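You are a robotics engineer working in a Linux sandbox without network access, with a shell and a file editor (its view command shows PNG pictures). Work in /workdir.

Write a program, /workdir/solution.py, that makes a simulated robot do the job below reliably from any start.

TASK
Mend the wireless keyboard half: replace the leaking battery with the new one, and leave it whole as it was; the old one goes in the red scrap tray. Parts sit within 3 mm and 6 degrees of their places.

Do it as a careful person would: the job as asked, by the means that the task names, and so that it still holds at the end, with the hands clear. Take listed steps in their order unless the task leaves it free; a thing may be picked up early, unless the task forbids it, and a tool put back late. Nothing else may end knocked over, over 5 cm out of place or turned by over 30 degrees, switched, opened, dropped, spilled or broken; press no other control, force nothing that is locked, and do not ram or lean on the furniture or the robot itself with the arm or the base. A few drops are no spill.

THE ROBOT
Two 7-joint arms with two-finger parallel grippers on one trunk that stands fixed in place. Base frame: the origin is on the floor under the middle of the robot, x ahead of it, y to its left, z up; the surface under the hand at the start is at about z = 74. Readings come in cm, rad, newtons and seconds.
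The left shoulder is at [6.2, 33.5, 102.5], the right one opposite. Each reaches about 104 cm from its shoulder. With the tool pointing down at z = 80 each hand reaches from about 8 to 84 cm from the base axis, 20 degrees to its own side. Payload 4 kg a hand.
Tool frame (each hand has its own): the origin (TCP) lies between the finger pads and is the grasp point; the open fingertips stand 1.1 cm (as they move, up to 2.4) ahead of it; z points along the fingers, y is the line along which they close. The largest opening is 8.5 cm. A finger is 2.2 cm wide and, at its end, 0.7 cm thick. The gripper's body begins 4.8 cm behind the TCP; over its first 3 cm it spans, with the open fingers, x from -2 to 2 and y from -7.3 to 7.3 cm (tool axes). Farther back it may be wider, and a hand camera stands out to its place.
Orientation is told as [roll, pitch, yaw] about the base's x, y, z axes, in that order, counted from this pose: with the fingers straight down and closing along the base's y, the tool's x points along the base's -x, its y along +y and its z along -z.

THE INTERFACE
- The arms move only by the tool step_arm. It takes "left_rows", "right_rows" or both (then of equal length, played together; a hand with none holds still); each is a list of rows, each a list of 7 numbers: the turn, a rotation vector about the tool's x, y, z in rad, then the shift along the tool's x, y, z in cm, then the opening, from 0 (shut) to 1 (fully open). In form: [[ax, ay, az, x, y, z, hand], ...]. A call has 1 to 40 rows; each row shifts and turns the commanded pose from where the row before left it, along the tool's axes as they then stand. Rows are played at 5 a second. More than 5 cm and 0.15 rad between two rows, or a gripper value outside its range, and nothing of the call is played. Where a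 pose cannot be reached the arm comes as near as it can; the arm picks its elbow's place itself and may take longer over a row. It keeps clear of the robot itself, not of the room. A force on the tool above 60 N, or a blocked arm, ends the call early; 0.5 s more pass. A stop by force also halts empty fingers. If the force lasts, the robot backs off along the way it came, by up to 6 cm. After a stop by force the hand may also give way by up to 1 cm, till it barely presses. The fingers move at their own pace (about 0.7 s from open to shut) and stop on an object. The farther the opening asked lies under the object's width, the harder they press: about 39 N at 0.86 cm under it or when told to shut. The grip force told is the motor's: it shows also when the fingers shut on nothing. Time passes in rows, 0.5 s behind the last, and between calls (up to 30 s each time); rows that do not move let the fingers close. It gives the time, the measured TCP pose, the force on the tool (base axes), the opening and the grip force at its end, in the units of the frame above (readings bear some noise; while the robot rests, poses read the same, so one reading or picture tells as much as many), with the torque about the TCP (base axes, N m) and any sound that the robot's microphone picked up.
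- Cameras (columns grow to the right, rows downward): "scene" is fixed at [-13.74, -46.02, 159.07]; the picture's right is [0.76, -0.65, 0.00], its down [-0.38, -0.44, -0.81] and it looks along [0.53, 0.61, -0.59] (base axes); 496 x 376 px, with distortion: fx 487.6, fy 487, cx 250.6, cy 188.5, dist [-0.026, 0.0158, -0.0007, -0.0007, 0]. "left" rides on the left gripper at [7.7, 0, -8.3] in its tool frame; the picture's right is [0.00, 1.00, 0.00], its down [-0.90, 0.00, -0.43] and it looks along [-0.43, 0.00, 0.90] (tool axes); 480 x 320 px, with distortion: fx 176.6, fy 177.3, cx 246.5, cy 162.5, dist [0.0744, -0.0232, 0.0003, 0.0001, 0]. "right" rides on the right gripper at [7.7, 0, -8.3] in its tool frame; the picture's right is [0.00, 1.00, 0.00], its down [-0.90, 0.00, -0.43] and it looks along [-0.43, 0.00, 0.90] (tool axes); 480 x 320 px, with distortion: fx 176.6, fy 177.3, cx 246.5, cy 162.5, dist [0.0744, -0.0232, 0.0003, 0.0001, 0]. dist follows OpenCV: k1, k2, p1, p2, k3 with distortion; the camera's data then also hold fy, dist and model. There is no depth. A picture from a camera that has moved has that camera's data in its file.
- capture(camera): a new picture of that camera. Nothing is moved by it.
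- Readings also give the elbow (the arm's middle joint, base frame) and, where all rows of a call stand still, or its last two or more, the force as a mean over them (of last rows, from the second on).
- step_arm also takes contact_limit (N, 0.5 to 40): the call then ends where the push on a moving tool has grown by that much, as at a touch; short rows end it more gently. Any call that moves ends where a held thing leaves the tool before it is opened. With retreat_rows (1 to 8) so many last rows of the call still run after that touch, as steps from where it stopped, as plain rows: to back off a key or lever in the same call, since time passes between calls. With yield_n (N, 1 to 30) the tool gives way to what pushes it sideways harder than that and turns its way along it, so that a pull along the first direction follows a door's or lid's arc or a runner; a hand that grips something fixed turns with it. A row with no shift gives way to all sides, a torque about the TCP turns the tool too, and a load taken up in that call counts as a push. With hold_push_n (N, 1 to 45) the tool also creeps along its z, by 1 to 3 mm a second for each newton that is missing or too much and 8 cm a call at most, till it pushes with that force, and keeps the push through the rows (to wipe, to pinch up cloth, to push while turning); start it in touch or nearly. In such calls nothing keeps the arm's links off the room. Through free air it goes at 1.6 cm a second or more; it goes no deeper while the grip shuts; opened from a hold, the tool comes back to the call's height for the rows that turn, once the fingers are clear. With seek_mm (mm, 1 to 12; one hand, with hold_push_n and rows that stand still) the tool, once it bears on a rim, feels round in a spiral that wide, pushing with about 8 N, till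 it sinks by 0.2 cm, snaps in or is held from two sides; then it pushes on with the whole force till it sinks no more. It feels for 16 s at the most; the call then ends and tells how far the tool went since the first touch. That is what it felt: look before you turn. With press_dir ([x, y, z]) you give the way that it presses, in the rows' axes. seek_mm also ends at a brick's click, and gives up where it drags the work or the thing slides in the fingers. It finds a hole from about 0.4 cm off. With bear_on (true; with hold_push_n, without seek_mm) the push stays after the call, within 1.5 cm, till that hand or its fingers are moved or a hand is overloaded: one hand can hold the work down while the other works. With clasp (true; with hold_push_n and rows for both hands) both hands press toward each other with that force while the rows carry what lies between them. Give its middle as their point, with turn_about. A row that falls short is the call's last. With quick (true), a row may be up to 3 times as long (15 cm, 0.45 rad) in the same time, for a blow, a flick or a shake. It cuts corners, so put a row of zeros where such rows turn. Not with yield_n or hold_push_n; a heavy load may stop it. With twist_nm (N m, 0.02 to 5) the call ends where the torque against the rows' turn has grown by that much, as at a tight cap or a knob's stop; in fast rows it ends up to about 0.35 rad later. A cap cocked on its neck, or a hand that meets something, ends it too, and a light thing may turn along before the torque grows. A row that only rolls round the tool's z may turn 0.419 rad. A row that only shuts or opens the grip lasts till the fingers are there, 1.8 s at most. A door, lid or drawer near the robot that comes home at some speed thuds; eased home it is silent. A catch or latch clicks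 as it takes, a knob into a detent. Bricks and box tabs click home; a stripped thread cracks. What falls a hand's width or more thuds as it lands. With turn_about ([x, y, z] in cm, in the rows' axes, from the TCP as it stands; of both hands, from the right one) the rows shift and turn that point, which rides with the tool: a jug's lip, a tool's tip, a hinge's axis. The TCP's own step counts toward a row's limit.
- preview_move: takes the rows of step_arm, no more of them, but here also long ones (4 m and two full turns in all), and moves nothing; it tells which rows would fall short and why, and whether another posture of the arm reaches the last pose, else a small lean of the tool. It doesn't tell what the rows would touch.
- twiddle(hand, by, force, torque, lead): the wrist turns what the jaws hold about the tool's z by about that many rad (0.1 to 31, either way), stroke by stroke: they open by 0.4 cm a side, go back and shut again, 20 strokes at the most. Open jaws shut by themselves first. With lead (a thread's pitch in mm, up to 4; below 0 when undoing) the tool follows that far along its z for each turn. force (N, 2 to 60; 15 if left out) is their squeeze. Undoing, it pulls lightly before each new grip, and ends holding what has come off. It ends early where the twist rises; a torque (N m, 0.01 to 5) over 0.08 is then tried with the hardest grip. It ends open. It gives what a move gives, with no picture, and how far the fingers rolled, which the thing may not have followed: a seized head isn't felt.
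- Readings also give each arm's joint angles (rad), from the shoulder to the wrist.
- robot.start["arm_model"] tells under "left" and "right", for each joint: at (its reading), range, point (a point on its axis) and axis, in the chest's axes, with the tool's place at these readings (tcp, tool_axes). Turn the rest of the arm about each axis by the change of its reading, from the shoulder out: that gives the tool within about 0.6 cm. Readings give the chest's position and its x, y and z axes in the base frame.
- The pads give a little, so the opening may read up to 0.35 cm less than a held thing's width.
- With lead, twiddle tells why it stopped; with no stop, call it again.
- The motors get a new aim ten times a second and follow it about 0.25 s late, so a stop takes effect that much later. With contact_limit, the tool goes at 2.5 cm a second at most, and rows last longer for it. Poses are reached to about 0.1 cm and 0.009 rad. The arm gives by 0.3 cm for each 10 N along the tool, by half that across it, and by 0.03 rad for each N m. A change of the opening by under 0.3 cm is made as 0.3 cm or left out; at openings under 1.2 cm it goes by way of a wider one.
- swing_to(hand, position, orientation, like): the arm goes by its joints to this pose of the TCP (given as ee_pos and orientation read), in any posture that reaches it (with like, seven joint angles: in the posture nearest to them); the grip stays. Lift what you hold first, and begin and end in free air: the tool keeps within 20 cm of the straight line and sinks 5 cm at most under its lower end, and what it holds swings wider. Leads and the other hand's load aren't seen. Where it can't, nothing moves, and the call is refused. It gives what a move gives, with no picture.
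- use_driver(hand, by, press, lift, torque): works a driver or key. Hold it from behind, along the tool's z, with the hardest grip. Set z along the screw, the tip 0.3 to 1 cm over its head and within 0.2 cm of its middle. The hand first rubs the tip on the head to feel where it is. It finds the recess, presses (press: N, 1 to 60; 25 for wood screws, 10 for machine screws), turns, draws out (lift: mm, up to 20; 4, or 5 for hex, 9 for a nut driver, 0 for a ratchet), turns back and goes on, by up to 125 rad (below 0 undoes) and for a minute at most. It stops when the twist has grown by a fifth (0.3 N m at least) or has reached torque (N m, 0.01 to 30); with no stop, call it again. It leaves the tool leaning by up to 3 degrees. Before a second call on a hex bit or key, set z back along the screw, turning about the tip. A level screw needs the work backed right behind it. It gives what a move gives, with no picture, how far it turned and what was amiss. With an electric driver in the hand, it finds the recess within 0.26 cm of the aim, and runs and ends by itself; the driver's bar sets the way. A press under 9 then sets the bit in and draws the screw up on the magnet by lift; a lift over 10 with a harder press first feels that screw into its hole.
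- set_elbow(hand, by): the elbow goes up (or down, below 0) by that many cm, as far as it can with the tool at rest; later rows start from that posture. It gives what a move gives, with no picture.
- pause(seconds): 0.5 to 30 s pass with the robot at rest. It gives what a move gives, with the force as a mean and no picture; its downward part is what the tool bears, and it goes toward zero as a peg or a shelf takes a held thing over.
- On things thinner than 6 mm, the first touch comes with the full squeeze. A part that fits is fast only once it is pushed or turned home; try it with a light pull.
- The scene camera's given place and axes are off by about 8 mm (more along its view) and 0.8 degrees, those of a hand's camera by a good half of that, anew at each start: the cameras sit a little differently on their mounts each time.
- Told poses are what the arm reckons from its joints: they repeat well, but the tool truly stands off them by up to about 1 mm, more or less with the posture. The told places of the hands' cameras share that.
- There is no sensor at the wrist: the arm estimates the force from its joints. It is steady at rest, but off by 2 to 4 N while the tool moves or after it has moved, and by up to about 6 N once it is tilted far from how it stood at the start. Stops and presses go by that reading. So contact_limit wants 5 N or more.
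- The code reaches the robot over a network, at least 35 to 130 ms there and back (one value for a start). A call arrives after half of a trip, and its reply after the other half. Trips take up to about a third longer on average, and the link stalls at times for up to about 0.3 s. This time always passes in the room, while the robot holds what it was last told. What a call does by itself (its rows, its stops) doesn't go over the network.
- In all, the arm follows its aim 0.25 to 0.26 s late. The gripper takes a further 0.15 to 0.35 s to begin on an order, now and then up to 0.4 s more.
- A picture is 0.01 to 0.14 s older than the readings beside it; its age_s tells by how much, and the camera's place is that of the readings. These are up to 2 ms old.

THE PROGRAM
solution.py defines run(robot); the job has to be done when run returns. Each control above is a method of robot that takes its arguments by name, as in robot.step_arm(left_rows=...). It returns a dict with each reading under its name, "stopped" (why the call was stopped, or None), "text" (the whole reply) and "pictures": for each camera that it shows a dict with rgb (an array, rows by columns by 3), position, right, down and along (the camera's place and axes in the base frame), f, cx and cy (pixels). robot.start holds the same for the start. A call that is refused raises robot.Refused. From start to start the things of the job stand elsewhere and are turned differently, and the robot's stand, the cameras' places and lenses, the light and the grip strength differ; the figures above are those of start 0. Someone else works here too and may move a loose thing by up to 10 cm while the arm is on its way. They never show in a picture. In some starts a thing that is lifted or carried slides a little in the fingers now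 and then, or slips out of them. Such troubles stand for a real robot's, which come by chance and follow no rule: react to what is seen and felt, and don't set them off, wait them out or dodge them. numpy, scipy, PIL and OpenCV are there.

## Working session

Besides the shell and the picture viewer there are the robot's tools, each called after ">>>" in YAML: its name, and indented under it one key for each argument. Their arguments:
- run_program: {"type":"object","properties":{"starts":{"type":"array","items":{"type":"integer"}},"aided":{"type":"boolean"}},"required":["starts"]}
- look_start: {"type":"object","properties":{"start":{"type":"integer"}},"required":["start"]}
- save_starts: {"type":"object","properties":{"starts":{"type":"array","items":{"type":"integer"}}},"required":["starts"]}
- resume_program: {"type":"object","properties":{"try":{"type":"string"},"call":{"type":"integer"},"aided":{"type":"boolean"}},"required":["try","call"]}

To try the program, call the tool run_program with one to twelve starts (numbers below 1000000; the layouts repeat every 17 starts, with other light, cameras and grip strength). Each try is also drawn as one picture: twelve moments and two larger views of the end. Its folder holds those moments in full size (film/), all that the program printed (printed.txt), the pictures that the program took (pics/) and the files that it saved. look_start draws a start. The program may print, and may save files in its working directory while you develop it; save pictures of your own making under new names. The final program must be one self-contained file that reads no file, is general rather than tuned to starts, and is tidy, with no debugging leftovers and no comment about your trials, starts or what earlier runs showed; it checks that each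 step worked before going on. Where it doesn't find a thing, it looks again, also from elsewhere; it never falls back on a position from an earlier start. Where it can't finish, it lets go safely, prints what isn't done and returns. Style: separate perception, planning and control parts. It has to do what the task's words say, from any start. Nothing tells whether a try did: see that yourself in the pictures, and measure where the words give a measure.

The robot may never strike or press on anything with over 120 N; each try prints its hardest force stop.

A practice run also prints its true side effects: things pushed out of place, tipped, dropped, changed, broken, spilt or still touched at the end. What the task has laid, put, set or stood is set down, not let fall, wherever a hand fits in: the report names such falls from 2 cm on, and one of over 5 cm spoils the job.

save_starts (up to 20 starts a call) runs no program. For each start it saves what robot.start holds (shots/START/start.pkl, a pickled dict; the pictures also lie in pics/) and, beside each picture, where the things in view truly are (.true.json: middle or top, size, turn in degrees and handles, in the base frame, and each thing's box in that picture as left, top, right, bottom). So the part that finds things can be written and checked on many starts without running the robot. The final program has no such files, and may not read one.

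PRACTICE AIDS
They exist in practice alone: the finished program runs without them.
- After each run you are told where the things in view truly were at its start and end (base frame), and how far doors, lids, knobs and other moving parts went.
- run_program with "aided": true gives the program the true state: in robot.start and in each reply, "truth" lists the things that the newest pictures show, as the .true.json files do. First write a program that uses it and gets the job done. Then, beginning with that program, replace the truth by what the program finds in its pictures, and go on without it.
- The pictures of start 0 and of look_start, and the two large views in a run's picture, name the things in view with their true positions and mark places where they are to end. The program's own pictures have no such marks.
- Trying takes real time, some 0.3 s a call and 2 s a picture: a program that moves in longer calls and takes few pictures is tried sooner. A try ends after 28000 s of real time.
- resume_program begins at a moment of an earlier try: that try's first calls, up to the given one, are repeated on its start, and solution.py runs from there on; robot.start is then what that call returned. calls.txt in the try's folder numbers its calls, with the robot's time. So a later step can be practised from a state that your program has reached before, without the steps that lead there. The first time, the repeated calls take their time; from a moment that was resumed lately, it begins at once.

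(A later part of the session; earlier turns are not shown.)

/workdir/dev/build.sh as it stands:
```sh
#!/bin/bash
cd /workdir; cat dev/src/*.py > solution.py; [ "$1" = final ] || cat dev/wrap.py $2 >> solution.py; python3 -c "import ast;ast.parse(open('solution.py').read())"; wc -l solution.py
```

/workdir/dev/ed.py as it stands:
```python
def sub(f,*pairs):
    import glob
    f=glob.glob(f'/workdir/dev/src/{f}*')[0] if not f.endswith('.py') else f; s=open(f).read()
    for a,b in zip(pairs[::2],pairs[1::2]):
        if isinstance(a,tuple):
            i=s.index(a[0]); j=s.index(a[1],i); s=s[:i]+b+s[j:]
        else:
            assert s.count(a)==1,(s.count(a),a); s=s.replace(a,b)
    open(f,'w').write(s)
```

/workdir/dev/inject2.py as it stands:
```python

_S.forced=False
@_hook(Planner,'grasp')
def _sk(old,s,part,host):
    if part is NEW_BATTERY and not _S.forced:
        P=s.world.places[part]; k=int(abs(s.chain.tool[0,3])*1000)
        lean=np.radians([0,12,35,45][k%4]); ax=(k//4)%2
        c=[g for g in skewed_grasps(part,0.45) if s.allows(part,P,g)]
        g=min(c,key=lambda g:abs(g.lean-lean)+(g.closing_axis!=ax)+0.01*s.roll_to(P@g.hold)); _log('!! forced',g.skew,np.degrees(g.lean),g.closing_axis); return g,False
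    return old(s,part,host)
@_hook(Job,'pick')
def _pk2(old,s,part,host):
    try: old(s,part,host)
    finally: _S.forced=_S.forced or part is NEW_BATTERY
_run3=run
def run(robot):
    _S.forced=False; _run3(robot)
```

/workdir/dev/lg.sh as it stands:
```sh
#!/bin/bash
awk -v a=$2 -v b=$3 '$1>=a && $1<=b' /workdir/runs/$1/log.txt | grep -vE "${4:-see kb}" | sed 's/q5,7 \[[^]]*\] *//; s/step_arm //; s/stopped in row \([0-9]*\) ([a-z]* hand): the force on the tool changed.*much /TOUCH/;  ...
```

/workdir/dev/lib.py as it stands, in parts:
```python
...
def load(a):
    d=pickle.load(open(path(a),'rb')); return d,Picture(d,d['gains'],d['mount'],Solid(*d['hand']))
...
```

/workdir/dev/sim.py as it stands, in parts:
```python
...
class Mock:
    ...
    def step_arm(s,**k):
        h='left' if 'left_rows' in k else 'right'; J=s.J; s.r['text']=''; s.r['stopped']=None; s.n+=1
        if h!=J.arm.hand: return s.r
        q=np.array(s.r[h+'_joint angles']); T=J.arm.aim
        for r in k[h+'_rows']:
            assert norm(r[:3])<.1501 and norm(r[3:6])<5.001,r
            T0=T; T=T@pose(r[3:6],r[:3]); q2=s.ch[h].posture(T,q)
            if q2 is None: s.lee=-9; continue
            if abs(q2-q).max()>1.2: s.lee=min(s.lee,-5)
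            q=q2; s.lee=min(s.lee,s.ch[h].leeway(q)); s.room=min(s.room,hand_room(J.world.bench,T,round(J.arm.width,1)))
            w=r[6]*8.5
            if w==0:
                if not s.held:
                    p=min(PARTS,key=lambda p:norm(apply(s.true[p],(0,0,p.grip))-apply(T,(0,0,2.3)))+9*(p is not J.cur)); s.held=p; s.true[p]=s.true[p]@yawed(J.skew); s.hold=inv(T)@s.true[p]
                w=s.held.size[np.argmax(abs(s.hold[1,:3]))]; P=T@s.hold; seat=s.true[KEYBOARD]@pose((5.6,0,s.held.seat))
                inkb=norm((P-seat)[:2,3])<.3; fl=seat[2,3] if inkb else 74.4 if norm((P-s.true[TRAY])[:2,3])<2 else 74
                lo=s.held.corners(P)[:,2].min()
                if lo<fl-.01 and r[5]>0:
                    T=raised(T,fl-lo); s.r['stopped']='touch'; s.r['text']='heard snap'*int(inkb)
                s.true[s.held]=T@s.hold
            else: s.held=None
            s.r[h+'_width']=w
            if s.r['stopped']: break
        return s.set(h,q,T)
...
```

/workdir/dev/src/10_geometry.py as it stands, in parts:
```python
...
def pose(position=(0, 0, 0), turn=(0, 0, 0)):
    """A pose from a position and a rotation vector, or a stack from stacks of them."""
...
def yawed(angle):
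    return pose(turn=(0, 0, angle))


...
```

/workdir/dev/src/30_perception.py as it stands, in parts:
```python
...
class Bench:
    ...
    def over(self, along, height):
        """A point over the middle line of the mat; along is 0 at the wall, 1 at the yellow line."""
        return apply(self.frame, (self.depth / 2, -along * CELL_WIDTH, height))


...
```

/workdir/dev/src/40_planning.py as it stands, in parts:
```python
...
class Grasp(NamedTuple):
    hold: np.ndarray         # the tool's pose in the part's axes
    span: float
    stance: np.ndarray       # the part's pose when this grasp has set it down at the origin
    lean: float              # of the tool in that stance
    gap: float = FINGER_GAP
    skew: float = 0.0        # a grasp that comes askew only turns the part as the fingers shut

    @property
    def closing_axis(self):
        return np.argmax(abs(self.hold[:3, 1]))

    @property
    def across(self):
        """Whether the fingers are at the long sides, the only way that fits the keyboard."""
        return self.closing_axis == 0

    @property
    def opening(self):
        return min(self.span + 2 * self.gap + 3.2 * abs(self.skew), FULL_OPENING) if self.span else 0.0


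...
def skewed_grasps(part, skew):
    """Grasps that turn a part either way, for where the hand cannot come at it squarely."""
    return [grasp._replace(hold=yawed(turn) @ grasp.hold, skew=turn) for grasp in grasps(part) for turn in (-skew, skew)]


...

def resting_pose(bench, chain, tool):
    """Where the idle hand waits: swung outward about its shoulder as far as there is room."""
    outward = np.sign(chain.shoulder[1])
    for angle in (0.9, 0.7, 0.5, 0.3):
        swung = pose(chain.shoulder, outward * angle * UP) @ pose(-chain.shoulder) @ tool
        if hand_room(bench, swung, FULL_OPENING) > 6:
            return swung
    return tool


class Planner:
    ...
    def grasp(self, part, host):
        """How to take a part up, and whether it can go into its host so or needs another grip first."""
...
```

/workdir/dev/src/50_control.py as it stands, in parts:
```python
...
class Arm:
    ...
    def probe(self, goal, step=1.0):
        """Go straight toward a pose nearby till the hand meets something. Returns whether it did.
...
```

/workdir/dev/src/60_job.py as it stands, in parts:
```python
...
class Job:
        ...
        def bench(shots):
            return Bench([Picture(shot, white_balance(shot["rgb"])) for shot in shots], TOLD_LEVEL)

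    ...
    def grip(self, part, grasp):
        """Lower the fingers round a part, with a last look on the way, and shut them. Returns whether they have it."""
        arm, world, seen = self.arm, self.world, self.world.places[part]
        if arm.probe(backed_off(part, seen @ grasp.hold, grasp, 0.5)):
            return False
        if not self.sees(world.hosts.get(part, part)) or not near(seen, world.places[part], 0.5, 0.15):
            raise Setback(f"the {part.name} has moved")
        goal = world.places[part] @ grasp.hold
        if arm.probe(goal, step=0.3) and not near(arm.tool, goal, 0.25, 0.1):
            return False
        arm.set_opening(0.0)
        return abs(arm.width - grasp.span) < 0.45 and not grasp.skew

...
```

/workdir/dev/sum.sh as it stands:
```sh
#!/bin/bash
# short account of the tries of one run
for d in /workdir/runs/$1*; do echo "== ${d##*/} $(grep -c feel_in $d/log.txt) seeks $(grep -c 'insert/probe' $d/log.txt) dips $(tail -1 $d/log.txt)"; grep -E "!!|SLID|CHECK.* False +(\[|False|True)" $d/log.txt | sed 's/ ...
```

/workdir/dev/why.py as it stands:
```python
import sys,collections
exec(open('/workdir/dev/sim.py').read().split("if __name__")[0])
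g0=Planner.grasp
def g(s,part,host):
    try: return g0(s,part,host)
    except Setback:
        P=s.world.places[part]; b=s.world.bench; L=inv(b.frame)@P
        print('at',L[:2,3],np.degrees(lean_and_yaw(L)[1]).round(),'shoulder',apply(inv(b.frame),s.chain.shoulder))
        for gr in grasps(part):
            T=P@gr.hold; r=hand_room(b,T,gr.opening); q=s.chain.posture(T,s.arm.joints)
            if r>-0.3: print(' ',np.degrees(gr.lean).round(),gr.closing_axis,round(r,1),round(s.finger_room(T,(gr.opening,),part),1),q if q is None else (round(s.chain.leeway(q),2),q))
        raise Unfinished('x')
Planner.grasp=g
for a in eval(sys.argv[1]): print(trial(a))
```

```bash
cd /workdir/dev && python3 - <<'E'
from ed import sub
sub('40','# a grasp that comes askew only turns the part as the fingers shut','# a grasp that comes askew is good only for sliding the part on the mat',
'''Grasps that turn a part either way, for where the hand cannot come at it squarely.''','''Grasps with the hand turned either way, for where it cannot come at a part squarely.''',
'''def resting_pose(''','''def drawn_out(bench, tool):
    """This pose, shifted a little from the wall and the leaflets toward the open mat."""
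    way = (bench.over(0.35, 0) - tool[:3, 3]) * (1, 1, 0)
    return pose(3 * way / norm(way)) @ tool


def resting_pose(''')
sub('60','''        return abs(arm.width - grasp.span) < 0.45 and not grasp.skew''','''        if grasp.skew:
            arm.probe(drawn_out(world.bench, arm.tool), step=0.3)
            return False
        return abs(arm.width - grasp.span) < 0.45''')
for f in ('sim.py','sim2.py'): sub(f,"s.true[p]=s.true[p]@yawed(J.skew); ","")
E
./build.sh x dev/inject2.py; export OMP_NUM_THREADS=1 OPENBLAS_NUM_THREADS=1; timeout 570 python3 why.py '[(1,17),(13,21),(16,26),(3,10),(5,10),(9,17)]' | cut -c1-190
```

```text
1936 solution.py
1.17 ok room 1.1 lee 0.36 n 141 9s new:35/35y>0 moved new b [14. -5.] r44 s0.25new:12/12x>0 s0.25new:55/55x>0 new:12/12y>0
13.21 ok room 0.9 lee 0.34 n 147 8s moved new b [12. -5.] r46 s0.25new:12/12y>0 s0.25new:55/55y>0 new:24/24x>0
16.26 ok room 1.1 lee 0.37 n 144 7s moved new b [22. -5.] r51 s0.25new:12/12x>0 s0.25new:55/55x>0 new:24/24y>0
at [24.52 -5.08] 101.0 shoulder [-28.78 -20.33  28.48]
  12.0 1 0.3 0.6 (np.float64(0.72), array([ 0.19,  0.98,  0.7 ,  1.46, -0.47,  0.87,  1.91]))
  24.0 1 -0.1 0.6 (np.float64(0.7), array([ 0.29,  1.02,  0.68,  1.44, -0.2 ,  0.85,  1.61]))
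3.10 FAIL x room 1.3 lee 0.34 n 62 7s moved new b [25. -5.] r55
5.10 ok room 3.1 lee 0.32 n 169 17s new:35/35y>0 moved new b [ 23. -11.] r95 s0.25new:55/55y>0 s0.25new:45/45y>0 new:55/55y>0 new:45/45y>0
9.17 ok room 1.1 lee 0.37 n 149 7s moved new b [14. -4.] r41 s0.25new:55/55y>0 s0.25new:12/12y>0 s-0.25new:35/35x>0
```

>>> run_program:
  starts: [132,133,134]
  aided: true

```text
start 132: the program ran to its end; ended at 282 s after 198 calls; force stops 0; side effects: none; picture: runs/034_start132/film.png
truly, at the start (base frame, cm): wireless keyboard half middle [49.8, 33.2, 75.5], turned -126.0 degrees; new battery middle [54.4, 50.4, 74.5], turned 86.0 degrees; controller guard middle [46.5, 28.7, 77.1], turned -126.0 degrees; red scrap tray top [55.0, 15.0, 74.4], turned -90.0 degrees; macro pad board middle [46.8, -7.0, 76.4], turned -89.0 degrees; board rest middle [51.5, -7.0, 74.7], turned -90.0 degrees; red scrap tray middle [55.0, 15.0, 75.2], turned -90.0 degrees; four-key switch plate middle [56.2, -7.0, 75.7], turned -91.0 degrees; battery leaflet middle [72.2, 32.6, 87.3], turned -89.0 degrees; macro pad base middle [55.0, -27.5, 75.7], turned -90.0 degrees
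truly, at the end (base frame, cm): wireless keyboard half middle [49.8, 33.2, 75.5], turned -126.0 degrees; controller guard middle [46.5, 28.7, 77.1], turned -126.0 degrees; leaking battery middle [54.9, 14.9, 74.9], turned -179.0 degrees; red scrap tray top [55.0, 15.0, 74.4], turned -90.0 degrees; red scrap tray middle [55.0, 15.0, 75.2], turned -90.0 degrees; macro pad leaflet middle [73.7, -25.5, 87.3], turned -90.0 degrees; macro pad base middle [55.0, -27.5, 75.7], turned -90.0 degrees; battery leaflet middle [72.2, 32.6, 87.3], turned -89.0 degrees; four-key switch plate middle [56.2, -7.0, 75.7], turned -91.0 degrees; board rest middle [51.5, -7.0, 74.7], turned -90.0 degrees; macro pad board middle [46.8, -7.0, 76.4], turned -89.0 degrees
The battery is replaced and the keyboard is whole.

start 133: the program ran to its end; ended at 326 s after 224 calls; force stops 0; side effects: none; picture: runs/034_start133/film.png
truly, at the start (base frame, cm): wireless keyboard half middle [47.6, 23.2, 75.5], turned -96.0 degrees; new battery middle [58.1, 28.4, 74.5], turned 82.0 degrees; controller guard middle [47.1, 17.6, 77.1], turned -96.0 degrees; red scrap tray top [55.0, 5.0, 74.4], turned -90.0 degrees; macro pad board middle [46.8, -17.0, 76.4], turned -89.0 degrees; red scrap tray middle [55.0, 5.0, 75.2], turned -90.0 degrees; board rest middle [51.5, -17.0, 74.7], turned -90.0 degrees; four-key switch plate middle [56.2, -17.0, 75.7], turned -91.0 degrees; battery leaflet middle [73.4, 22.0, 87.3], turned -90.0 degrees
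truly, at the end (base frame, cm): wireless keyboard half middle [47.5, 23.2, 75.5], turned -95.0 degrees; controller guard middle [47.0, 17.6, 77.1], turned -95.0 degrees; leaking battery middle [55.0, 5.1, 74.9], turned -90.0 degrees; red scrap tray top [55.0, 5.0, 74.4], turned -90.0 degrees; red scrap tray middle [55.0, 5.0, 75.2], turned -90.0 degrees; macro pad base middle [55.0, -37.5, 75.7], turned -90.0 degrees; battery leaflet middle [73.4, 22.0, 87.3], turned -90.0 degrees; macro pad leaflet middle [73.7, -35.5, 87.3], turned -90.0 degrees; macro pad board middle [46.8, -17.0, 76.4], turned -89.0 degrees; four-key switch plate middle [56.2, -17.0, 75.7], turned -91.0 degrees; board rest middle [51.5, -17.0, 74.7], turned -90.0 degrees
The battery is replaced and the keyboard is whole.

start 134: the program ran to its end; ended at 330 s after 213 calls; force stops 0; side effects: none; picture: runs/034_start134/film.png
truly, at the start (base frame, cm): wireless keyboard half middle [53.3, 26.1, 75.5], turned -65.0 degrees; new battery middle [48.6, 43.9, 74.5], turned 35.0 degrees; controller guard middle [55.7, 21.1, 77.1], turned -65.0 degrees; red scrap tray top [55.0, 5.0, 74.4], turned -90.0 degrees; red scrap tray middle [55.0, 5.0, 75.2], turned -90.0 degrees; macro pad board middle [46.8, -17.0, 76.4], turned -89.0 degrees; board rest middle [51.5, -17.0, 74.7], turned -90.0 degrees; four-key switch plate middle [56.2, -17.0, 75.7], turned -91.0 degrees
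truly, at the end (base frame, cm): wireless keyboard half middle [53.3, 26.1, 75.5], turned -65.0 degrees; controller guard middle [55.7, 21.1, 77.1], turned -65.0 degrees; leaking battery middle [54.9, 5.1, 74.9], turned -91.0 degrees; red scrap tray top [55.0, 5.0, 74.4], turned -90.0 degrees; battery leaflet middle [73.7, 22.5, 87.3], turned -90.0 degrees; red scrap tray middle [55.0, 5.0, 75.2], turned -90.0 degrees; macro pad leaflet middle [73.7, -35.5, 87.3], turned -90.0 degrees; macro pad base middle [55.0, -37.5, 75.7], turned -90.0 degrees; four-key switch plate middle [56.2, -17.0, 75.7], turned -91.0 degrees; macro pad board middle [46.8, -17.0, 76.4], turned -89.0 degrees; board rest middle [51.5, -17.0, 74.7], turned -90.0 degrees
The battery is replaced and the keyboard is whole.
```

```bash
cd /workdir && dev/sum.sh 034 8 150 | grep -v "CHECK new kb False"
```

```text
== 034_start132 0 seeks 6 dips 198   282 END cpu 31
 84 136 !! forced 0.45 45.0 1
100 160 !! MOVED new [54.0 50.2 74.7] 95.0 -> [53.5 49.2 74.7] 95.0 4
102 164 !! MOVED new [53.4 49.1 74.7] 95.0 -> [54.6 49.9 74.5] 99.0 0
102 166 !! Setback the fingers could not get hold of the new battery
== 034_start133 1 seeks 12 dips 224   326 END cpu 33
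 81 133 !! forced 0.45 24.000000000000004 1
 92 150 !! MOVED new [58.3 28.5 74.7] 85.0 -> [58.2 29.0 74.8] 88.0 6
 93 152 !! MOVED new [58.2 29.0 74.8] 88.0 -> [59.0 29.3 75.0] 90.0 12
 94 152 !! MOVED new [59.0 29.3 75.0] 90.0 -> [59.5 29.5 74.5] 89.0 0
 97 158 !! MOVED new [59.6 29.5 74.5] 89.0 -> [61.4 29.6 74.5] 87.0 0
 97 160 !! Setback the fingers could not get hold of the new battery
148 226 hold new [-0.01 -0. -0.38 -2.17 0.18 -0.04] SLID
== 034_start134 0 seeks 6 dips 213   330 END cpu 56
 80 156 !! forced -0.45 35.0 0
 93 174 !! MOVED new [48.6 44.0 74.5] 22.0 -> [48.8 41.2 74.5] 17.0 0
 94 179 !! Setback the fingers could not get hold of the new battery
```

```bash
cd /workdir/dev && python3 - <<'E'
from ed import sub
sub('40','skewed_grasps(part, 0.25), skewed_grasps(part, 0.45)):','*(skewed_grasps(part, skew) for skew in SKEWS)):',
'LEANS = np','SKEWS = (0.15, 0.3, 0.45)\nLEANS = np')
E
./build.sh; mkdir -p bak/src_035; cp src/* bak/src_035/; export OMP_NUM_THREADS=1 OPENBLAS_NUM_THREADS=1; timeout 570 python3 why.py '[(1,17),(13,21),(16,26),(5,10),(9,17)]' | cut -c1-190
```

```text
1920 solution.py
1.17 ok room 1.1 lee 0.32 n 132 11s new:35/35y>0 moved new b [14. -5.] r44 s0.15new:12/12x>0 new:12/12y>0
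13.21 ok room 0.9 lee 0.34 n 144 12s moved new b [12. -5.] r46 s0.3new:12/12y>0 s0.3new:55/55y>0 new:24/24x>0
16.26 ok room 1.1 lee 0.41 n 144 14s moved new b [22. -5.] r51 s0.3new:12/12x>0 s0.3new:55/55x>0 new:24/24y>0
5.10 ok room 2.9 lee 0.32 n 168 24s new:35/35y>0 moved new b [ 23. -11.] r95 s0.3new:55/55y>0 s0.15new:55/55y>0 new:55/55y>0 new:45/45y>0
9.17 ok room 1.1 lee 0.32 n 151 12s moved new b [14. -4.] r41 s0.15new:55/55y>0 s0.15new:12/12y>0 s-0.15new:45/45x>0
```

>>> run_program:
  starts: [2006,2007,2008,2009,2010,2011,2012,2013,2014,2015,2016,2017]

```text
start 2006: the program ran to its end; ended at 291 s after 207 calls; force stops 0; side effects: none; picture: runs/035_start2006/film.png
truly, at the start (base frame, cm): wireless keyboard half middle [54.0, 21.4, 75.5], turned -78.0 degrees; new battery middle [57.4, 43.4, 74.5], turned -102.0 degrees; controller guard middle [55.1, 15.9, 77.1], turned -78.0 degrees; red scrap tray top [55.0, 5.0, 74.4], turned -90.0 degrees; battery leaflet middle [73.7, 22.5, 87.3], turned -90.0 degrees; macro pad board middle [46.8, -17.0, 76.4], turned -89.0 degrees; red scrap tray middle [55.0, 5.0, 75.2], turned -90.0 degrees; board rest middle [51.5, -17.0, 74.7], turned -90.0 degrees; four-key switch plate middle [56.2, -17.0, 75.7], turned -91.0 degrees
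truly, at the end (base frame, cm): wireless keyboard half middle [54.0, 21.4, 75.5], turned -78.0 degrees; controller guard middle [55.2, 15.9, 77.1], turned -78.0 degrees; leaking battery middle [54.9, 4.8, 74.9], turned -90.0 degrees; red scrap tray top [55.0, 5.0, 74.4], turned -90.0 degrees; red scrap tray middle [55.0, 5.0, 75.2], turned -90.0 degrees; battery leaflet middle [73.7, 22.5, 87.3], turned -90.0 degrees; macro pad base middle [55.0, -37.5, 75.7], turned -90.0 degrees; macro pad leaflet middle [73.7, -35.5, 87.3], turned -90.0 degrees; four-key switch plate middle [56.2, -17.0, 75.7], turned -91.0 degrees; macro pad board middle [46.8, -17.0, 76.4], turned -89.0 degrees; board rest middle [51.5, -17.0, 74.7], turned -90.0 degrees
The battery is replaced and the keyboard is whole.

start 2007: the program ran to its end; ended at 1826 s after 1295 calls; force stops 0; side effects: none; picture: runs/035_start2007/film.png
truly, at the start (base frame, cm): wireless keyboard half middle [49.8, 24.7, 75.5], turned -42.0 degrees; new battery middle [43.6, 43.0, 74.5], turned -31.0 degrees; controller guard middle [54.0, 21.0, 77.1], turned -42.0 degrees; red scrap tray top [55.0, 5.0, 74.4], turned -90.0 degrees; red scrap tray middle [55.0, 5.0, 75.2], turned -90.0 degrees; macro pad board middle [46.8, -17.0, 76.4], turned -89.0 degrees; board rest middle [51.5, -17.0, 74.7], turned -90.0 degrees; four-key switch plate middle [56.2, -17.0, 75.7], turned -91.0 degrees; battery leaflet middle [73.0, 21.0, 87.3], turned -91.0 degrees
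truly, at the end (base frame, cm): wireless keyboard half middle [49.8, 24.7, 75.5], turned -42.0 degrees; new battery middle [51.0, 37.6, 74.5], turned -31.0 degrees; controller board middle [58.2, 14.6, 74.7], turned -42.0 degrees; controller guard middle [45.2, 12.5, 75.4], turned -42.0 degrees; leaking battery middle [54.9, 7.2, 74.9], turned -75.0 degrees; red scrap tray top [55.0, 5.0, 74.4], turned -90.0 degrees; battery leaflet middle [73.0, 21.0, 87.3], turned -91.0 degrees; macro pad leaflet middle [73.7, -35.5, 87.3], turned -90.0 degrees; macro pad base middle [55.0, -37.5, 75.7], turned -90.0 degrees; four-key switch plate middle [56.2, -17.0, 75.7], turned -91.0 degrees; macro pad board middle [46.8, -17.0, 76.4], turned -89.0 degrees; board rest middle [51.5, -17.0, 74.7], turned -90.0 degrees; red scrap tray middle [55.0, 5.0, 75.2], turned -90.0 degrees
Stopped: the new battery does not stay where it is seen. Not done: put the new battery in; click the controller board back on; click the guard back on.

start 2008: the program ran to its end; ended at 299 s after 204 calls; force stops 0; side effects: none; picture: runs/035_start2008/film.png
truly, at the start (base frame, cm): wireless keyboard half middle [52.7, 21.1, 75.5], turned -97.0 degrees; new battery middle [55.0, 40.9, 74.5], turned 10.0 degrees; controller guard middle [52.0, 15.5, 77.1], turned -97.0 degrees; red scrap tray top [60.0, 5.0, 74.4], turned -90.0 degrees; macro pad board middle [51.8, -17.0, 76.4], turned -89.0 degrees; battery leaflet middle [78.4, 26.0, 87.3], turned -89.0 degrees; red scrap tray middle [60.0, 5.0, 75.2], turned -90.0 degrees; board rest middle [56.5, -17.0, 74.7], turned -90.0 degrees; four-key switch plate middle [61.2, -17.0, 75.7], turned -91.0 degrees
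truly, at the end (base frame, cm): wireless keyboard half middle [52.7, 21.1, 75.5], turned -97.0 degrees; controller guard middle [52.0, 15.5, 77.1], turned -97.0 degrees; leaking battery middle [59.9, 5.2, 74.9], turned -90.0 degrees; red scrap tray top [60.0, 5.0, 74.4], turned -90.0 degrees; red scrap tray middle [60.0, 5.0, 75.2], turned -90.0 degrees; battery leaflet middle [78.4, 26.0, 87.3], turned -89.0 degrees; macro pad base middle [60.0, -37.5, 75.7], turned -90.0 degrees; macro pad board middle [51.8, -17.0, 76.4], turned -89.0 degrees; macro pad leaflet middle [78.7, -35.5, 87.3], turned -90.0 degrees; board rest middle [56.5, -17.0, 74.7], turned -90.0 degrees; four-key switch plate middle [61.2, -17.0, 75.7], turned -91.0 degrees
The battery is replaced and the keyboard is whole.

start 2009: the program ran to its end; ended at 347 s after 243 calls; force stops 0; side effects: none; picture: runs/035_start2009/film.png
truly, at the start (base frame, cm): wireless keyboard half middle [49.3, 27.0, 75.5], turned -60.0 degrees; new battery middle [55.4, 45.9, 74.5], turned 100.0 degrees; controller guard middle [52.1, 22.1, 77.1], turned -60.0 degrees; red scrap tray top [55.0, 10.0, 74.4], turned -90.0 degrees; macro pad board middle [46.8, -12.0, 76.4], turned -89.0 degrees; red scrap tray middle [55.0, 10.0, 75.2], turned -90.0 degrees; board rest middle [51.5, -12.0, 74.7], turned -90.0 degrees; four-key switch plate middle [56.2, -12.0, 75.7], turned -91.0 degrees; battery leaflet middle [71.1, 30.7, 87.3], turned -91.0 degrees
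truly, at the end (base frame, cm): wireless keyboard half middle [49.3, 26.9, 75.5], turned -60.0 degrees; controller guard middle [52.1, 22.1, 77.1], turned -60.0 degrees; leaking battery middle [54.8, 10.2, 74.9], turned -90.0 degrees; red scrap tray top [55.0, 10.0, 74.4], turned -90.0 degrees; red scrap tray middle [55.0, 10.0, 75.2], turned -90.0 degrees; battery leaflet middle [71.1, 30.7, 87.3], turned -91.0 degrees; macro pad base middle [55.0, -32.5, 75.7], turned -90.0 degrees; macro pad leaflet middle [73.7, -30.5, 87.3], turned -90.0 degrees; four-key switch plate middle [56.2, -12.0, 75.7], turned -91.0 degrees; macro pad board middle [46.8, -12.0, 76.4], turned -89.0 degrees; board rest middle [51.5, -12.0, 74.7], turned -90.0 degrees
The battery is replaced and the keyboard is whole.

start 2010: the program ran to its end; ended at 356 s after 241 calls; force stops 0; side effects: none; picture: runs/035_start2010/film.png
truly, at the start (base frame, cm): wireless keyboard half middle [36.4, 25.1, 75.5], turned -79.0 degrees; new battery middle [47.5, 21.1, 74.5], turned -5.0 degrees; controller guard middle [37.5, 19.6, 77.1], turned -79.0 degrees; red scrap tray top [45.0, 5.0, 74.4], turned -90.0 degrees; red scrap tray middle [45.0, 5.0, 75.2], turned -90.0 degrees; macro pad board middle [36.8, -17.0, 76.4], turned -89.0 degrees; board rest middle [41.5, -17.0, 74.7], turned -90.0 degrees; four-key switch plate middle [46.2, -17.0, 75.7], turned -91.0 degrees; battery leaflet middle [63.6, 20.0, 87.3], turned -90.0 degrees
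truly, at the end (base frame, cm): wireless keyboard half middle [36.4, 25.1, 75.5], turned -79.0 degrees; controller guard middle [37.5, 19.6, 77.1], turned -79.0 degrees; leaking battery middle [44.9, 5.3, 74.9], turned 179.0 degrees; red scrap tray top [45.0, 5.0, 74.4], turned -90.0 degrees; red scrap tray middle [45.0, 5.0, 75.2], turned -90.0 degrees; macro pad leaflet middle [63.7, -35.5, 87.3], turned -90.0 degrees; battery leaflet middle [63.6, 20.0, 87.3], turned -90.0 degrees; macro pad base middle [45.0, -37.5, 75.7], turned -90.0 degrees; four-key switch plate middle [46.2, -17.0, 75.7], turned -91.0 degrees; board rest middle [41.5, -17.0, 74.7], turned -90.0 degrees; macro pad board middle [36.8, -17.0, 76.4], turned -89.0 degrees
The battery is replaced and the keyboard is whole.

start 2011: the program ran to its end; ended at 313 s after 222 calls; force stops 0; side effects: none; picture: runs/035_start2011/film.png
truly, at the start (base frame, cm): wireless keyboard half middle [73.5, -9.4, 75.5], turned -143.0 degrees; new battery middle [88.2, -10.7, 74.5], turned 175.0 degrees; controller guard middle [69.0, -12.7, 77.1], turned -143.0 degrees; red scrap tray top [74.7, -26.9, 74.4], turned 40.0 degrees; macro pad board middle [49.3, -38.1, 76.4], turned -134.0 degrees; board rest middle [52.7, -41.4, 74.7], turned -135.0 degrees; four-key switch plate middle [56.0, -44.7, 75.7], turned -136.0 degrees; macro pad base middle [40.6, -58.3, 75.7], turned -135.0 degrees
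truly, at the end (base frame, cm): wireless keyboard half middle [73.5, -9.4, 75.5], turned -143.0 degrees; controller guard middle [69.0, -12.7, 77.1], turned -143.0 degrees; leaking battery middle [74.9, -27.0, 74.9], turned -141.0 degrees; red scrap tray top [74.7, -26.9, 74.4], turned 40.0 degrees; red scrap tray middle [74.7, -26.9, 75.2], turned 40.0 degrees; battery leaflet middle [95.9, -28.7, 87.3], turned -135.0 degrees; macro pad board middle [49.3, -38.1, 76.4], turned -134.0 degrees; board rest middle [52.7, -41.4, 74.7], turned -135.0 degrees; four-key switch plate middle [56.0, -44.7, 75.7], turned -136.0 degrees
The battery is replaced and the keyboard is whole.

start 2012: the program ran to its end; ended at 367 s after 245 calls; force stops 0; side effects: none; picture: runs/035_start2012/film.png
truly, at the start (base frame, cm): wireless keyboard half middle [57.8, 22.8, 75.5], turned -67.0 degrees; new battery middle [61.7, 40.9, 74.5], turned 75.0 degrees; controller guard middle [60.0, 17.6, 77.1], turned -67.0 degrees; red scrap tray top [60.0, 5.0, 74.4], turned -90.0 degrees; macro pad board middle [51.8, -17.0, 76.4], turned -89.0 degrees; battery leaflet middle [78.1, 22.8, 87.3], turned -90.0 degrees; red scrap tray middle [60.0, 5.0, 75.2], turned -90.0 degrees; board rest middle [56.5, -17.0, 74.7], turned -90.0 degrees; four-key switch plate middle [61.2, -17.0, 75.7], turned -91.0 degrees
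truly, at the end (base frame, cm): wireless keyboard half middle [57.8, 22.8, 75.5], turned -67.0 degrees; controller guard middle [60.0, 17.6, 77.1], turned -67.0 degrees; leaking battery middle [59.8, 5.2, 74.9], turned -90.0 degrees; red scrap tray top [60.0, 5.0, 74.4], turned -90.0 degrees; battery leaflet middle [78.1, 22.8, 87.3], turned -90.0 degrees; red scrap tray middle [60.0, 5.0, 75.2], turned -90.0 degrees; macro pad base middle [60.0, -37.5, 75.7], turned -90.0 degrees; four-key switch plate middle [61.2, -17.0, 75.7], turned -91.0 degrees; macro pad leaflet middle [78.7, -35.5, 87.3], turned -90.0 degrees; board rest middle [56.5, -17.0, 74.7], turned -90.0 degrees; macro pad board middle [51.8, -17.0, 76.4], turned -89.0 degrees
The battery is replaced and the keyboard is whole.

start 2013: the program ran to its end; ended at 251 s after 183 calls; force stops 0; side effects: none; picture: runs/035_start2013/film.png
truly, at the start (base frame, cm): wireless keyboard half middle [37.6, 24.4, 75.5], turned -91.0 degrees; new battery middle [48.5, 31.8, 74.5], turned 107.0 degrees; controller guard middle [37.6, 18.8, 77.1], turned -91.0 degrees; red scrap tray top [45.0, 5.0, 74.4], turned -90.0 degrees; red scrap tray middle [45.0, 5.0, 75.2], turned -90.0 degrees; macro pad board middle [36.8, -17.0, 76.4], turned -89.0 degrees; board rest middle [41.5, -17.0, 74.7], turned -90.0 degrees; four-key switch plate middle [46.2, -17.0, 75.7], turned -91.0 degrees; battery leaflet middle [63.7, 22.5, 87.3], turned -90.0 degrees
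truly, at the end (base frame, cm): wireless keyboard half middle [37.6, 24.4, 75.5], turned -91.0 degrees; controller guard middle [37.6, 18.8, 77.1], turned -91.0 degrees; leaking battery middle [45.0, 5.1, 74.9], turned -90.0 degrees; red scrap tray top [45.0, 5.0, 74.4], turned -90.0 degrees; red scrap tray middle [45.0, 5.0, 75.2], turned -90.0 degrees; macro pad leaflet middle [63.7, -35.5, 87.3], turned -90.0 degrees; battery leaflet middle [63.7, 22.5, 87.3], turned -90.0 degrees; macro pad base middle [45.0, -37.5, 75.7], turned -90.0 degrees; four-key switch plate middle [46.2, -17.0, 75.7], turned -91.0 degrees; board rest middle [41.5, -17.0, 74.7], turned -90.0 degrees; macro pad board middle [36.8, -17.0, 76.4], turned -89.0 degrees
The battery is replaced and the keyboard is whole.

start 2014: the program ran to its end; ended at 327 s after 225 calls; force stops 0; side effects: none; picture: runs/035_start2014/film.png
truly, at the start (base frame, cm): wireless keyboard half middle [55.0, 23.9, 75.5], turned -80.0 degrees; new battery middle [45.5, 41.6, 74.5], turned 88.0 degrees; controller guard middle [56.0, 18.4, 77.1], turned -80.0 degrees; red scrap tray top [60.0, 5.0, 74.4], turned -90.0 degrees; macro pad board middle [51.8, -17.0, 76.4], turned -89.0 degrees; red scrap tray middle [60.0, 5.0, 75.2], turned -90.0 degrees; board rest middle [56.5, -17.0, 74.7], turned -90.0 degrees; four-key switch plate middle [61.2, -17.0, 75.7], turned -91.0 degrees; battery leaflet middle [78.0, 23.6, 87.3], turned -92.0 degrees
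truly, at the end (base frame, cm): wireless keyboard half middle [55.0, 23.9, 75.5], turned -80.0 degrees; controller guard middle [56.0, 18.4, 77.1], turned -80.0 degrees; leaking battery middle [59.8, 5.2, 74.9], turned -91.0 degrees; red scrap tray top [60.0, 5.0, 74.4], turned -90.0 degrees; red scrap tray middle [60.0, 5.0, 75.2], turned -90.0 degrees; battery leaflet middle [78.0, 23.6, 87.3], turned -92.0 degrees; macro pad base middle [60.0, -37.5, 75.7], turned -90.0 degrees; macro pad leaflet middle [78.7, -35.5, 87.3], turned -90.0 degrees; macro pad board middle [51.8, -17.0, 76.4], turned -89.0 degrees; board rest middle [56.5, -17.0, 74.7], turned -90.0 degrees; four-key switch plate middle [61.2, -17.0, 75.7], turned -91.0 degrees
The battery is replaced and the keyboard is whole.

start 2015: the program ran to its end; ended at 341 s after 215 calls; force stops 0; side effects: none; picture: runs/035_start2015/film.png
truly, at the start (base frame, cm): wireless keyboard half middle [44.7, 26.9, 75.5], turned -93.0 degrees; new battery middle [48.2, 44.5, 74.5], turned 92.0 degrees; controller guard middle [44.4, 21.3, 77.1], turned -93.0 degrees; red scrap tray top [50.0, 10.0, 74.4], turned -90.0 degrees; macro pad board middle [41.8, -12.0, 76.4], turned -89.0 degrees; red scrap tray middle [50.0, 10.0, 75.2], turned -90.0 degrees; board rest middle [46.5, -12.0, 74.7], turned -90.0 degrees; four-key switch plate middle [51.2, -12.0, 75.7], turned -91.0 degrees; battery leaflet middle [66.3, 28.4, 87.3], turned -89.0 degrees
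truly, at the end (base frame, cm): wireless keyboard half middle [44.7, 26.9, 75.5], turned -93.0 degrees; controller guard middle [44.5, 21.3, 77.1], turned -93.0 degrees; leaking battery middle [49.7, 10.1, 74.9], turned -90.0 degrees; red scrap tray top [50.0, 10.0, 74.4], turned -90.0 degrees; red scrap tray middle [50.0, 10.0, 75.2], turned -90.0 degrees; battery leaflet middle [66.3, 28.4, 87.3], turned -89.0 degrees; macro pad leaflet middle [68.7, -30.5, 87.3], turned -90.0 degrees; macro pad base middle [50.0, -32.5, 75.7], turned -90.0 degrees; board rest middle [46.5, -12.0, 74.7], turned -90.0 degrees; macro pad board middle [41.8, -12.0, 76.4], turned -89.0 degrees; four-key switch plate middle [51.2, -12.0, 75.7], turned -91.0 degrees
The battery is replaced and the keyboard is whole.

start 2016: the program ran to its end; ended at 269 s after 173 calls; force stops 0; side effects: none; picture: runs/035_start2016/film.png
truly, at the start (base frame, cm): wireless keyboard half middle [48.9, 29.0, 75.5], turned -83.0 degrees; new battery middle [61.4, 24.2, 74.5], turned 145.0 degrees; controller guard middle [49.5, 23.5, 77.1], turned -83.0 degrees; red scrap tray top [60.0, 10.0, 74.4], turned -90.0 degrees; macro pad board middle [51.8, -12.0, 76.4], turned -89.0 degrees; board rest middle [56.5, -12.0, 74.7], turned -90.0 degrees; red scrap tray middle [60.0, 10.0, 75.2], turned -90.0 degrees; four-key switch plate middle [61.2, -12.0, 75.7], turned -91.0 degrees
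truly, at the end (base frame, cm): wireless keyboard half middle [48.9, 29.0, 75.5], turned -83.0 degrees; controller guard middle [49.5, 23.5, 77.1], turned -83.0 degrees; leaking battery middle [59.9, 9.8, 74.9], turned -90.0 degrees; red scrap tray top [60.0, 10.0, 74.4], turned -90.0 degrees; red scrap tray middle [60.0, 10.0, 75.2], turned -90.0 degrees; battery leaflet middle [77.0, 22.9, 87.3], turned -93.0 degrees; macro pad base middle [60.0, -32.5, 75.7], turned -90.0 degrees; macro pad leaflet middle [78.7, -30.5, 87.3], turned -90.0 degrees; macro pad board middle [51.8, -12.0, 76.4], turned -89.0 degrees; board rest middle [56.5, -12.0, 74.7], turned -90.0 degrees; four-key switch plate middle [61.2, -12.0, 75.7], turned -91.0 degrees
The battery is replaced and the keyboard is whole.

start 2017: the program ran to its end; ended at 294 s after 208 calls; force stops 0; side effects: none; picture: runs/035_start2017/film.png
truly, at the start (base frame, cm): wireless keyboard half middle [54.1, 21.6, 75.5], turned -100.0 degrees; new battery middle [49.5, 36.1, 74.5], turned 46.0 degrees; controller guard middle [53.1, 16.1, 77.1], turned -100.0 degrees; red scrap tray top [55.0, 5.0, 74.4], turned -90.0 degrees; battery leaflet middle [72.1, 21.9, 87.3], turned -90.0 degrees; macro pad board middle [46.8, -17.0, 76.4], turned -89.0 degrees; red scrap tray middle [55.0, 5.0, 75.2], turned -90.0 degrees; board rest middle [51.5, -17.0, 74.7], turned -90.0 degrees; four-key switch plate middle [56.2, -17.0, 75.7], turned -91.0 degrees
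truly, at the end (base frame, cm): wireless keyboard half middle [54.1, 21.6, 75.5], turned -100.0 degrees; controller guard middle [53.1, 16.1, 77.1], turned -100.0 degrees; leaking battery middle [54.7, 5.0, 74.9], turned -90.0 degrees; red scrap tray top [55.0, 5.0, 74.4], turned -90.0 degrees; red scrap tray middle [55.0, 5.0, 75.2], turned -90.0 degrees; battery leaflet middle [72.1, 21.9, 87.3], turned -90.0 degrees; macro pad base middle [55.0, -37.5, 75.7], turned -90.0 degrees; macro pad leaflet middle [73.7, -35.5, 87.3], turned -90.0 degrees; four-key switch plate middle [56.2, -17.0, 75.7], turned -91.0 degrees; board rest middle [51.5, -17.0, 74.7], turned -90.0 degrees; macro pad board middle [46.8, -17.0, 76.4], turned -89.0 degrees
The battery is replaced and the keyboard is whole.
```

```bash
cd /workdir && dev/sum.sh 035 8 150 | grep -v "CHECK new kb False"
```

```text
== 035_start2006 0 seeks 6 dips 207   291 END cpu 33
== 035_start2007 0 seeks 0 dips 1295  1826 END cpu 133
 74 136 !! Dropped a part slipped out of the fingers
 98 169 CHECK old - False False
 98 169 !! TUMBLED old [54.78 7.25 75.01] tilt 2 true None 14s
116 211 !! Setback the fingers could not get hold of the new battery
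237 381 !! Setback the new battery does not stay where it is seen
337 517 !! Setback the new battery does not stay where it is seen
== 035_start2008 0 seeks 8 dips 204   299 END cpu 44
== 035_start2009 0 seeks 6 dips 243   347 END cpu 38
174 267 CHECK board kb False [-9.67 10.57 -2.68 -0. -0.01 1.04] False
== 035_start2010 0 seeks 6 dips 241   356 END cpu 62
 35 63 hold guard [-0.05 0.02 -0.31 0.1 0.02 0.03] seat [-0.04 0. 2.85 0.1 -0.09 0.03] SLID
 38 67 hold guard [-0. 0.01 -0.38 0.19 -0.05 0.02] SLID
 73 114 hold old [-0.19 0.02 -1.14 1.16 -0.84 -4.04] seat [-0.21 -0.02 1.2 1.16 -0.72 -4.15] SLID
 74 115 !! Dropped a part slipped out of the fingers
 97 143 CHECK old - False False
 97 143 !! TUMBLED old [37.51 19.75 76.32] tilt 2 true None 14s
 97 143 CHECK old tray False False
 97 143 CHECK old - False False
== 035_start2011 0 seeks 6 dips 222   313 END cpu 35
 88 139 !! Setback the new battery has moved
== 035_start2012 1 seeks 13 dips 245   367 END cpu 36
145 233 hold new [ 0.03 0.03 -0.25 -1.77 -0.63 0.91] seat [-0.02 0.04 2.19 -1.93 -0.6 0.91] SLID
== 035_start2013 0 seeks 8 dips 183   251 END cpu 29
104 160 hold new [-0.05 -0.06 -0.29 0.4 -0.51 0.93] seat [-0.06 0.01 2.06 0.57 -0.35 0.76] SLID
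== 035_start2014 0 seeks 8 dips 225   327 END cpu 30
== 035_start2015 2 seeks 18 dips 215   340 END cpu 39
188 293 hold guard [ 0.02 0.02 -0.51 0.98 -0.03 0.34] seat [ 0.01 -0.02 0.03 1.04 0.02 0.16] SLID
== 035_start2016 0 seeks 6 dips 173   269 END cpu 36
== 035_start2017 0 seeks 6 dips 208   294 END cpu 34
 95 155 !! Setback the new battery has moved
```

```bash
cd /workdir && dev/lg.sh 035_start2007 98 240 "see kb|travel|CHECK" 150 | head -48; python3 - <<'E'
import pickle,numpy as np
d=pickle.load(open('/workdir/runs/035_start2007/p098.pkl','rb')); print(d['frame'].round(2),d['depth'])
E
```

```text
 98 169 see old NOT FOUND loose 0.0s
 98 169 !! TUMBLED old [54.78 7.25 75.01] tilt 2 true None 14s
 98 169 see tray [ 54.88 5.02 74.02 0. -0. -89.88] 0.1s
 98 169 STEP new kb
 98 169 grasp new lean 45 axis 1 stance 0 tool 45 gap 0.65 final False
109 200 pick/approach/set_opening [44.15 42.51 82.61] -40 F [1.4 -0.2 -0.5] w 6.17 
110 200 see new [ 43.53 43.03 74.02 -0. 0. -30.64] 0.1s
110 200 grasp new lean 45 axis 1 stance 0 tool 45 gap 0.65 final False
111 204 pick/grip/probe [44.19 42.48 77.95] -39 F [0.5 -0.7 0.7] w 6.17 
112 204 see new [ 43.54 43.04 74.02 -0. 0. -30.38] 0.1s
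113 206 pick/grip/probe [44.19 42.52 76.76] -39 F [1.9 -1.0 0.9] w 6.17 
114 207 pick/grip/set_opening [44.18 42.52 76.78] -39 F [1.9 -1.2 0.7] w 4.59 
115 210 pick/grip/probe [45.33 39.72 76.76] -39 F [-0.7 0.1 0.2] w 4.59 
116 211 bring/pick/set_opening [45.32 39.73 76.76] -39 F [-1.0 0.1 0.2] w 6.23 
116 211 !! Setback the fingers could not get hold of the new battery
116 211 grasp new lean 45 axis 1 stance 0 tool 45 gap 0.65 final False
119 215 see new [ 44.63 40.25 74.02 0. 0. -30.49] 0.7s
119 215 grasp new lean 12 axis 1 stance 0 tool 12 gap 0.65 final False
124 224 pick/approach/set_opening [44.7 40.26 82.72] -31 F [-1.2 0.2 1.4] w 5.74 
125 224 see new [ 44.6 40.26 74.02 0. 0. -30.33] 0.1s
125 224 grasp new lean 12 axis 1 stance 0 tool 12 gap 0.65 final False
126 227 pick/grip/probe [44.61 40.27 78.05] -30 F [0.2 -1.2 1.0] w 5.74 
127 227 see new [ 44.58 40.29 74.02 0. 0. -30.59] 0.1s
128 229 pick/grip/probe [44.62 40.31 76.77] -31 F [-0.4 -1.5 1.5] w 5.74 
129 231 pick/grip/set_opening [44.63 40.28 76.8] -31 F [-0.3 -1.4 1.5] w 4.4 
130 234 pick/rise/move [44.7 40.29 80.93] -31 F [-0.5 -1.7 -1.6] w 4.4 
131 234 hold new [ 0.04 0.04 -0.01 -1.08 -1.03 0.18] 
133 236 hold new [-0.01 -0. -0.02 -0.32 -0.34 -0.07] 
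134 239 bring/put/probe [50.97 37.6 78.12] -31 F [-0.8 -1.5 2.3] w 4.4 
135 242 bring/put/probe [50.94 37.62 76.98] -31 F [-0.4 -0.8 3.1] w 4.4 stopped in row 14 (left hand): the force on the tool changed by as muc 
136 244 bring/put/probe [50.94 37.62 76.98] -31 F [-0.2 -0.7 2.9] w 4.4 TOUCH
137 245 put/let_go/set_opening [50.94 37.62 76.98] -31 F [0.0 -0.6 2.1] w 5.67 
138 246 put/let_go/move [50.97 37.65 78.59] -31 F [-0.1 -0.7 -1.1] w 5.67 
139 246 see new [ 50.87 37.69 74.02 0. 0. -31.04] 0.1s
139 246 grasp new lean 0 axis 0 stance 0 tool 0 gap 0.65 final True
148 261 pick/approach/set_opening [50.88 37.7 82.5] -121 F [0.9 0.0 0.3] w 4.28 
149 261 see new NOT FOUND 0.5s
159 274 see new [ 50.88 37.65 74.02 0. 0. -30.7 ] 0.1s
159 274 grasp new lean 0 axis 0 stance 0 tool 0 gap 0.65 final True
169 288 see new NOT FOUND 0.7s
180 303 see new [ 50.88 37.63 74.02 0. 0. -30.89] 0.2s
180 303 grasp new lean 0 axis 0 stance 0 tool 0 gap 0.65 final True
189 315 see new NOT FOUND 0.7s
198 328 see new [ 50.88 37.62 74.02 0. 0. -30.81] 0.1s
198 328 grasp new lean 0 axis 0 stance 0 tool 0 gap 0.65 final True
207 340 see new NOT FOUND 1.1s
216 354 see new [ 50.86 37.62 74.02 0. 0. -30.98] 0.1s
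216 354 grasp new lean 0 axis 0 stance 0 tool 0 gap 0.65 final True
[[ 1.000e+00 -1.000e-02  0.000e+00  3.482e+01]
 [ 1.000e-02  1.000e+00  0.000e+00  4.852e+01]
 [ 0.000e+00  0.000e+00  1.000e+00  7.402e+01]
 [ 0.000e+00  0.000e+00  0.000e+00  1.000e+00]] 28.386329190869045
```

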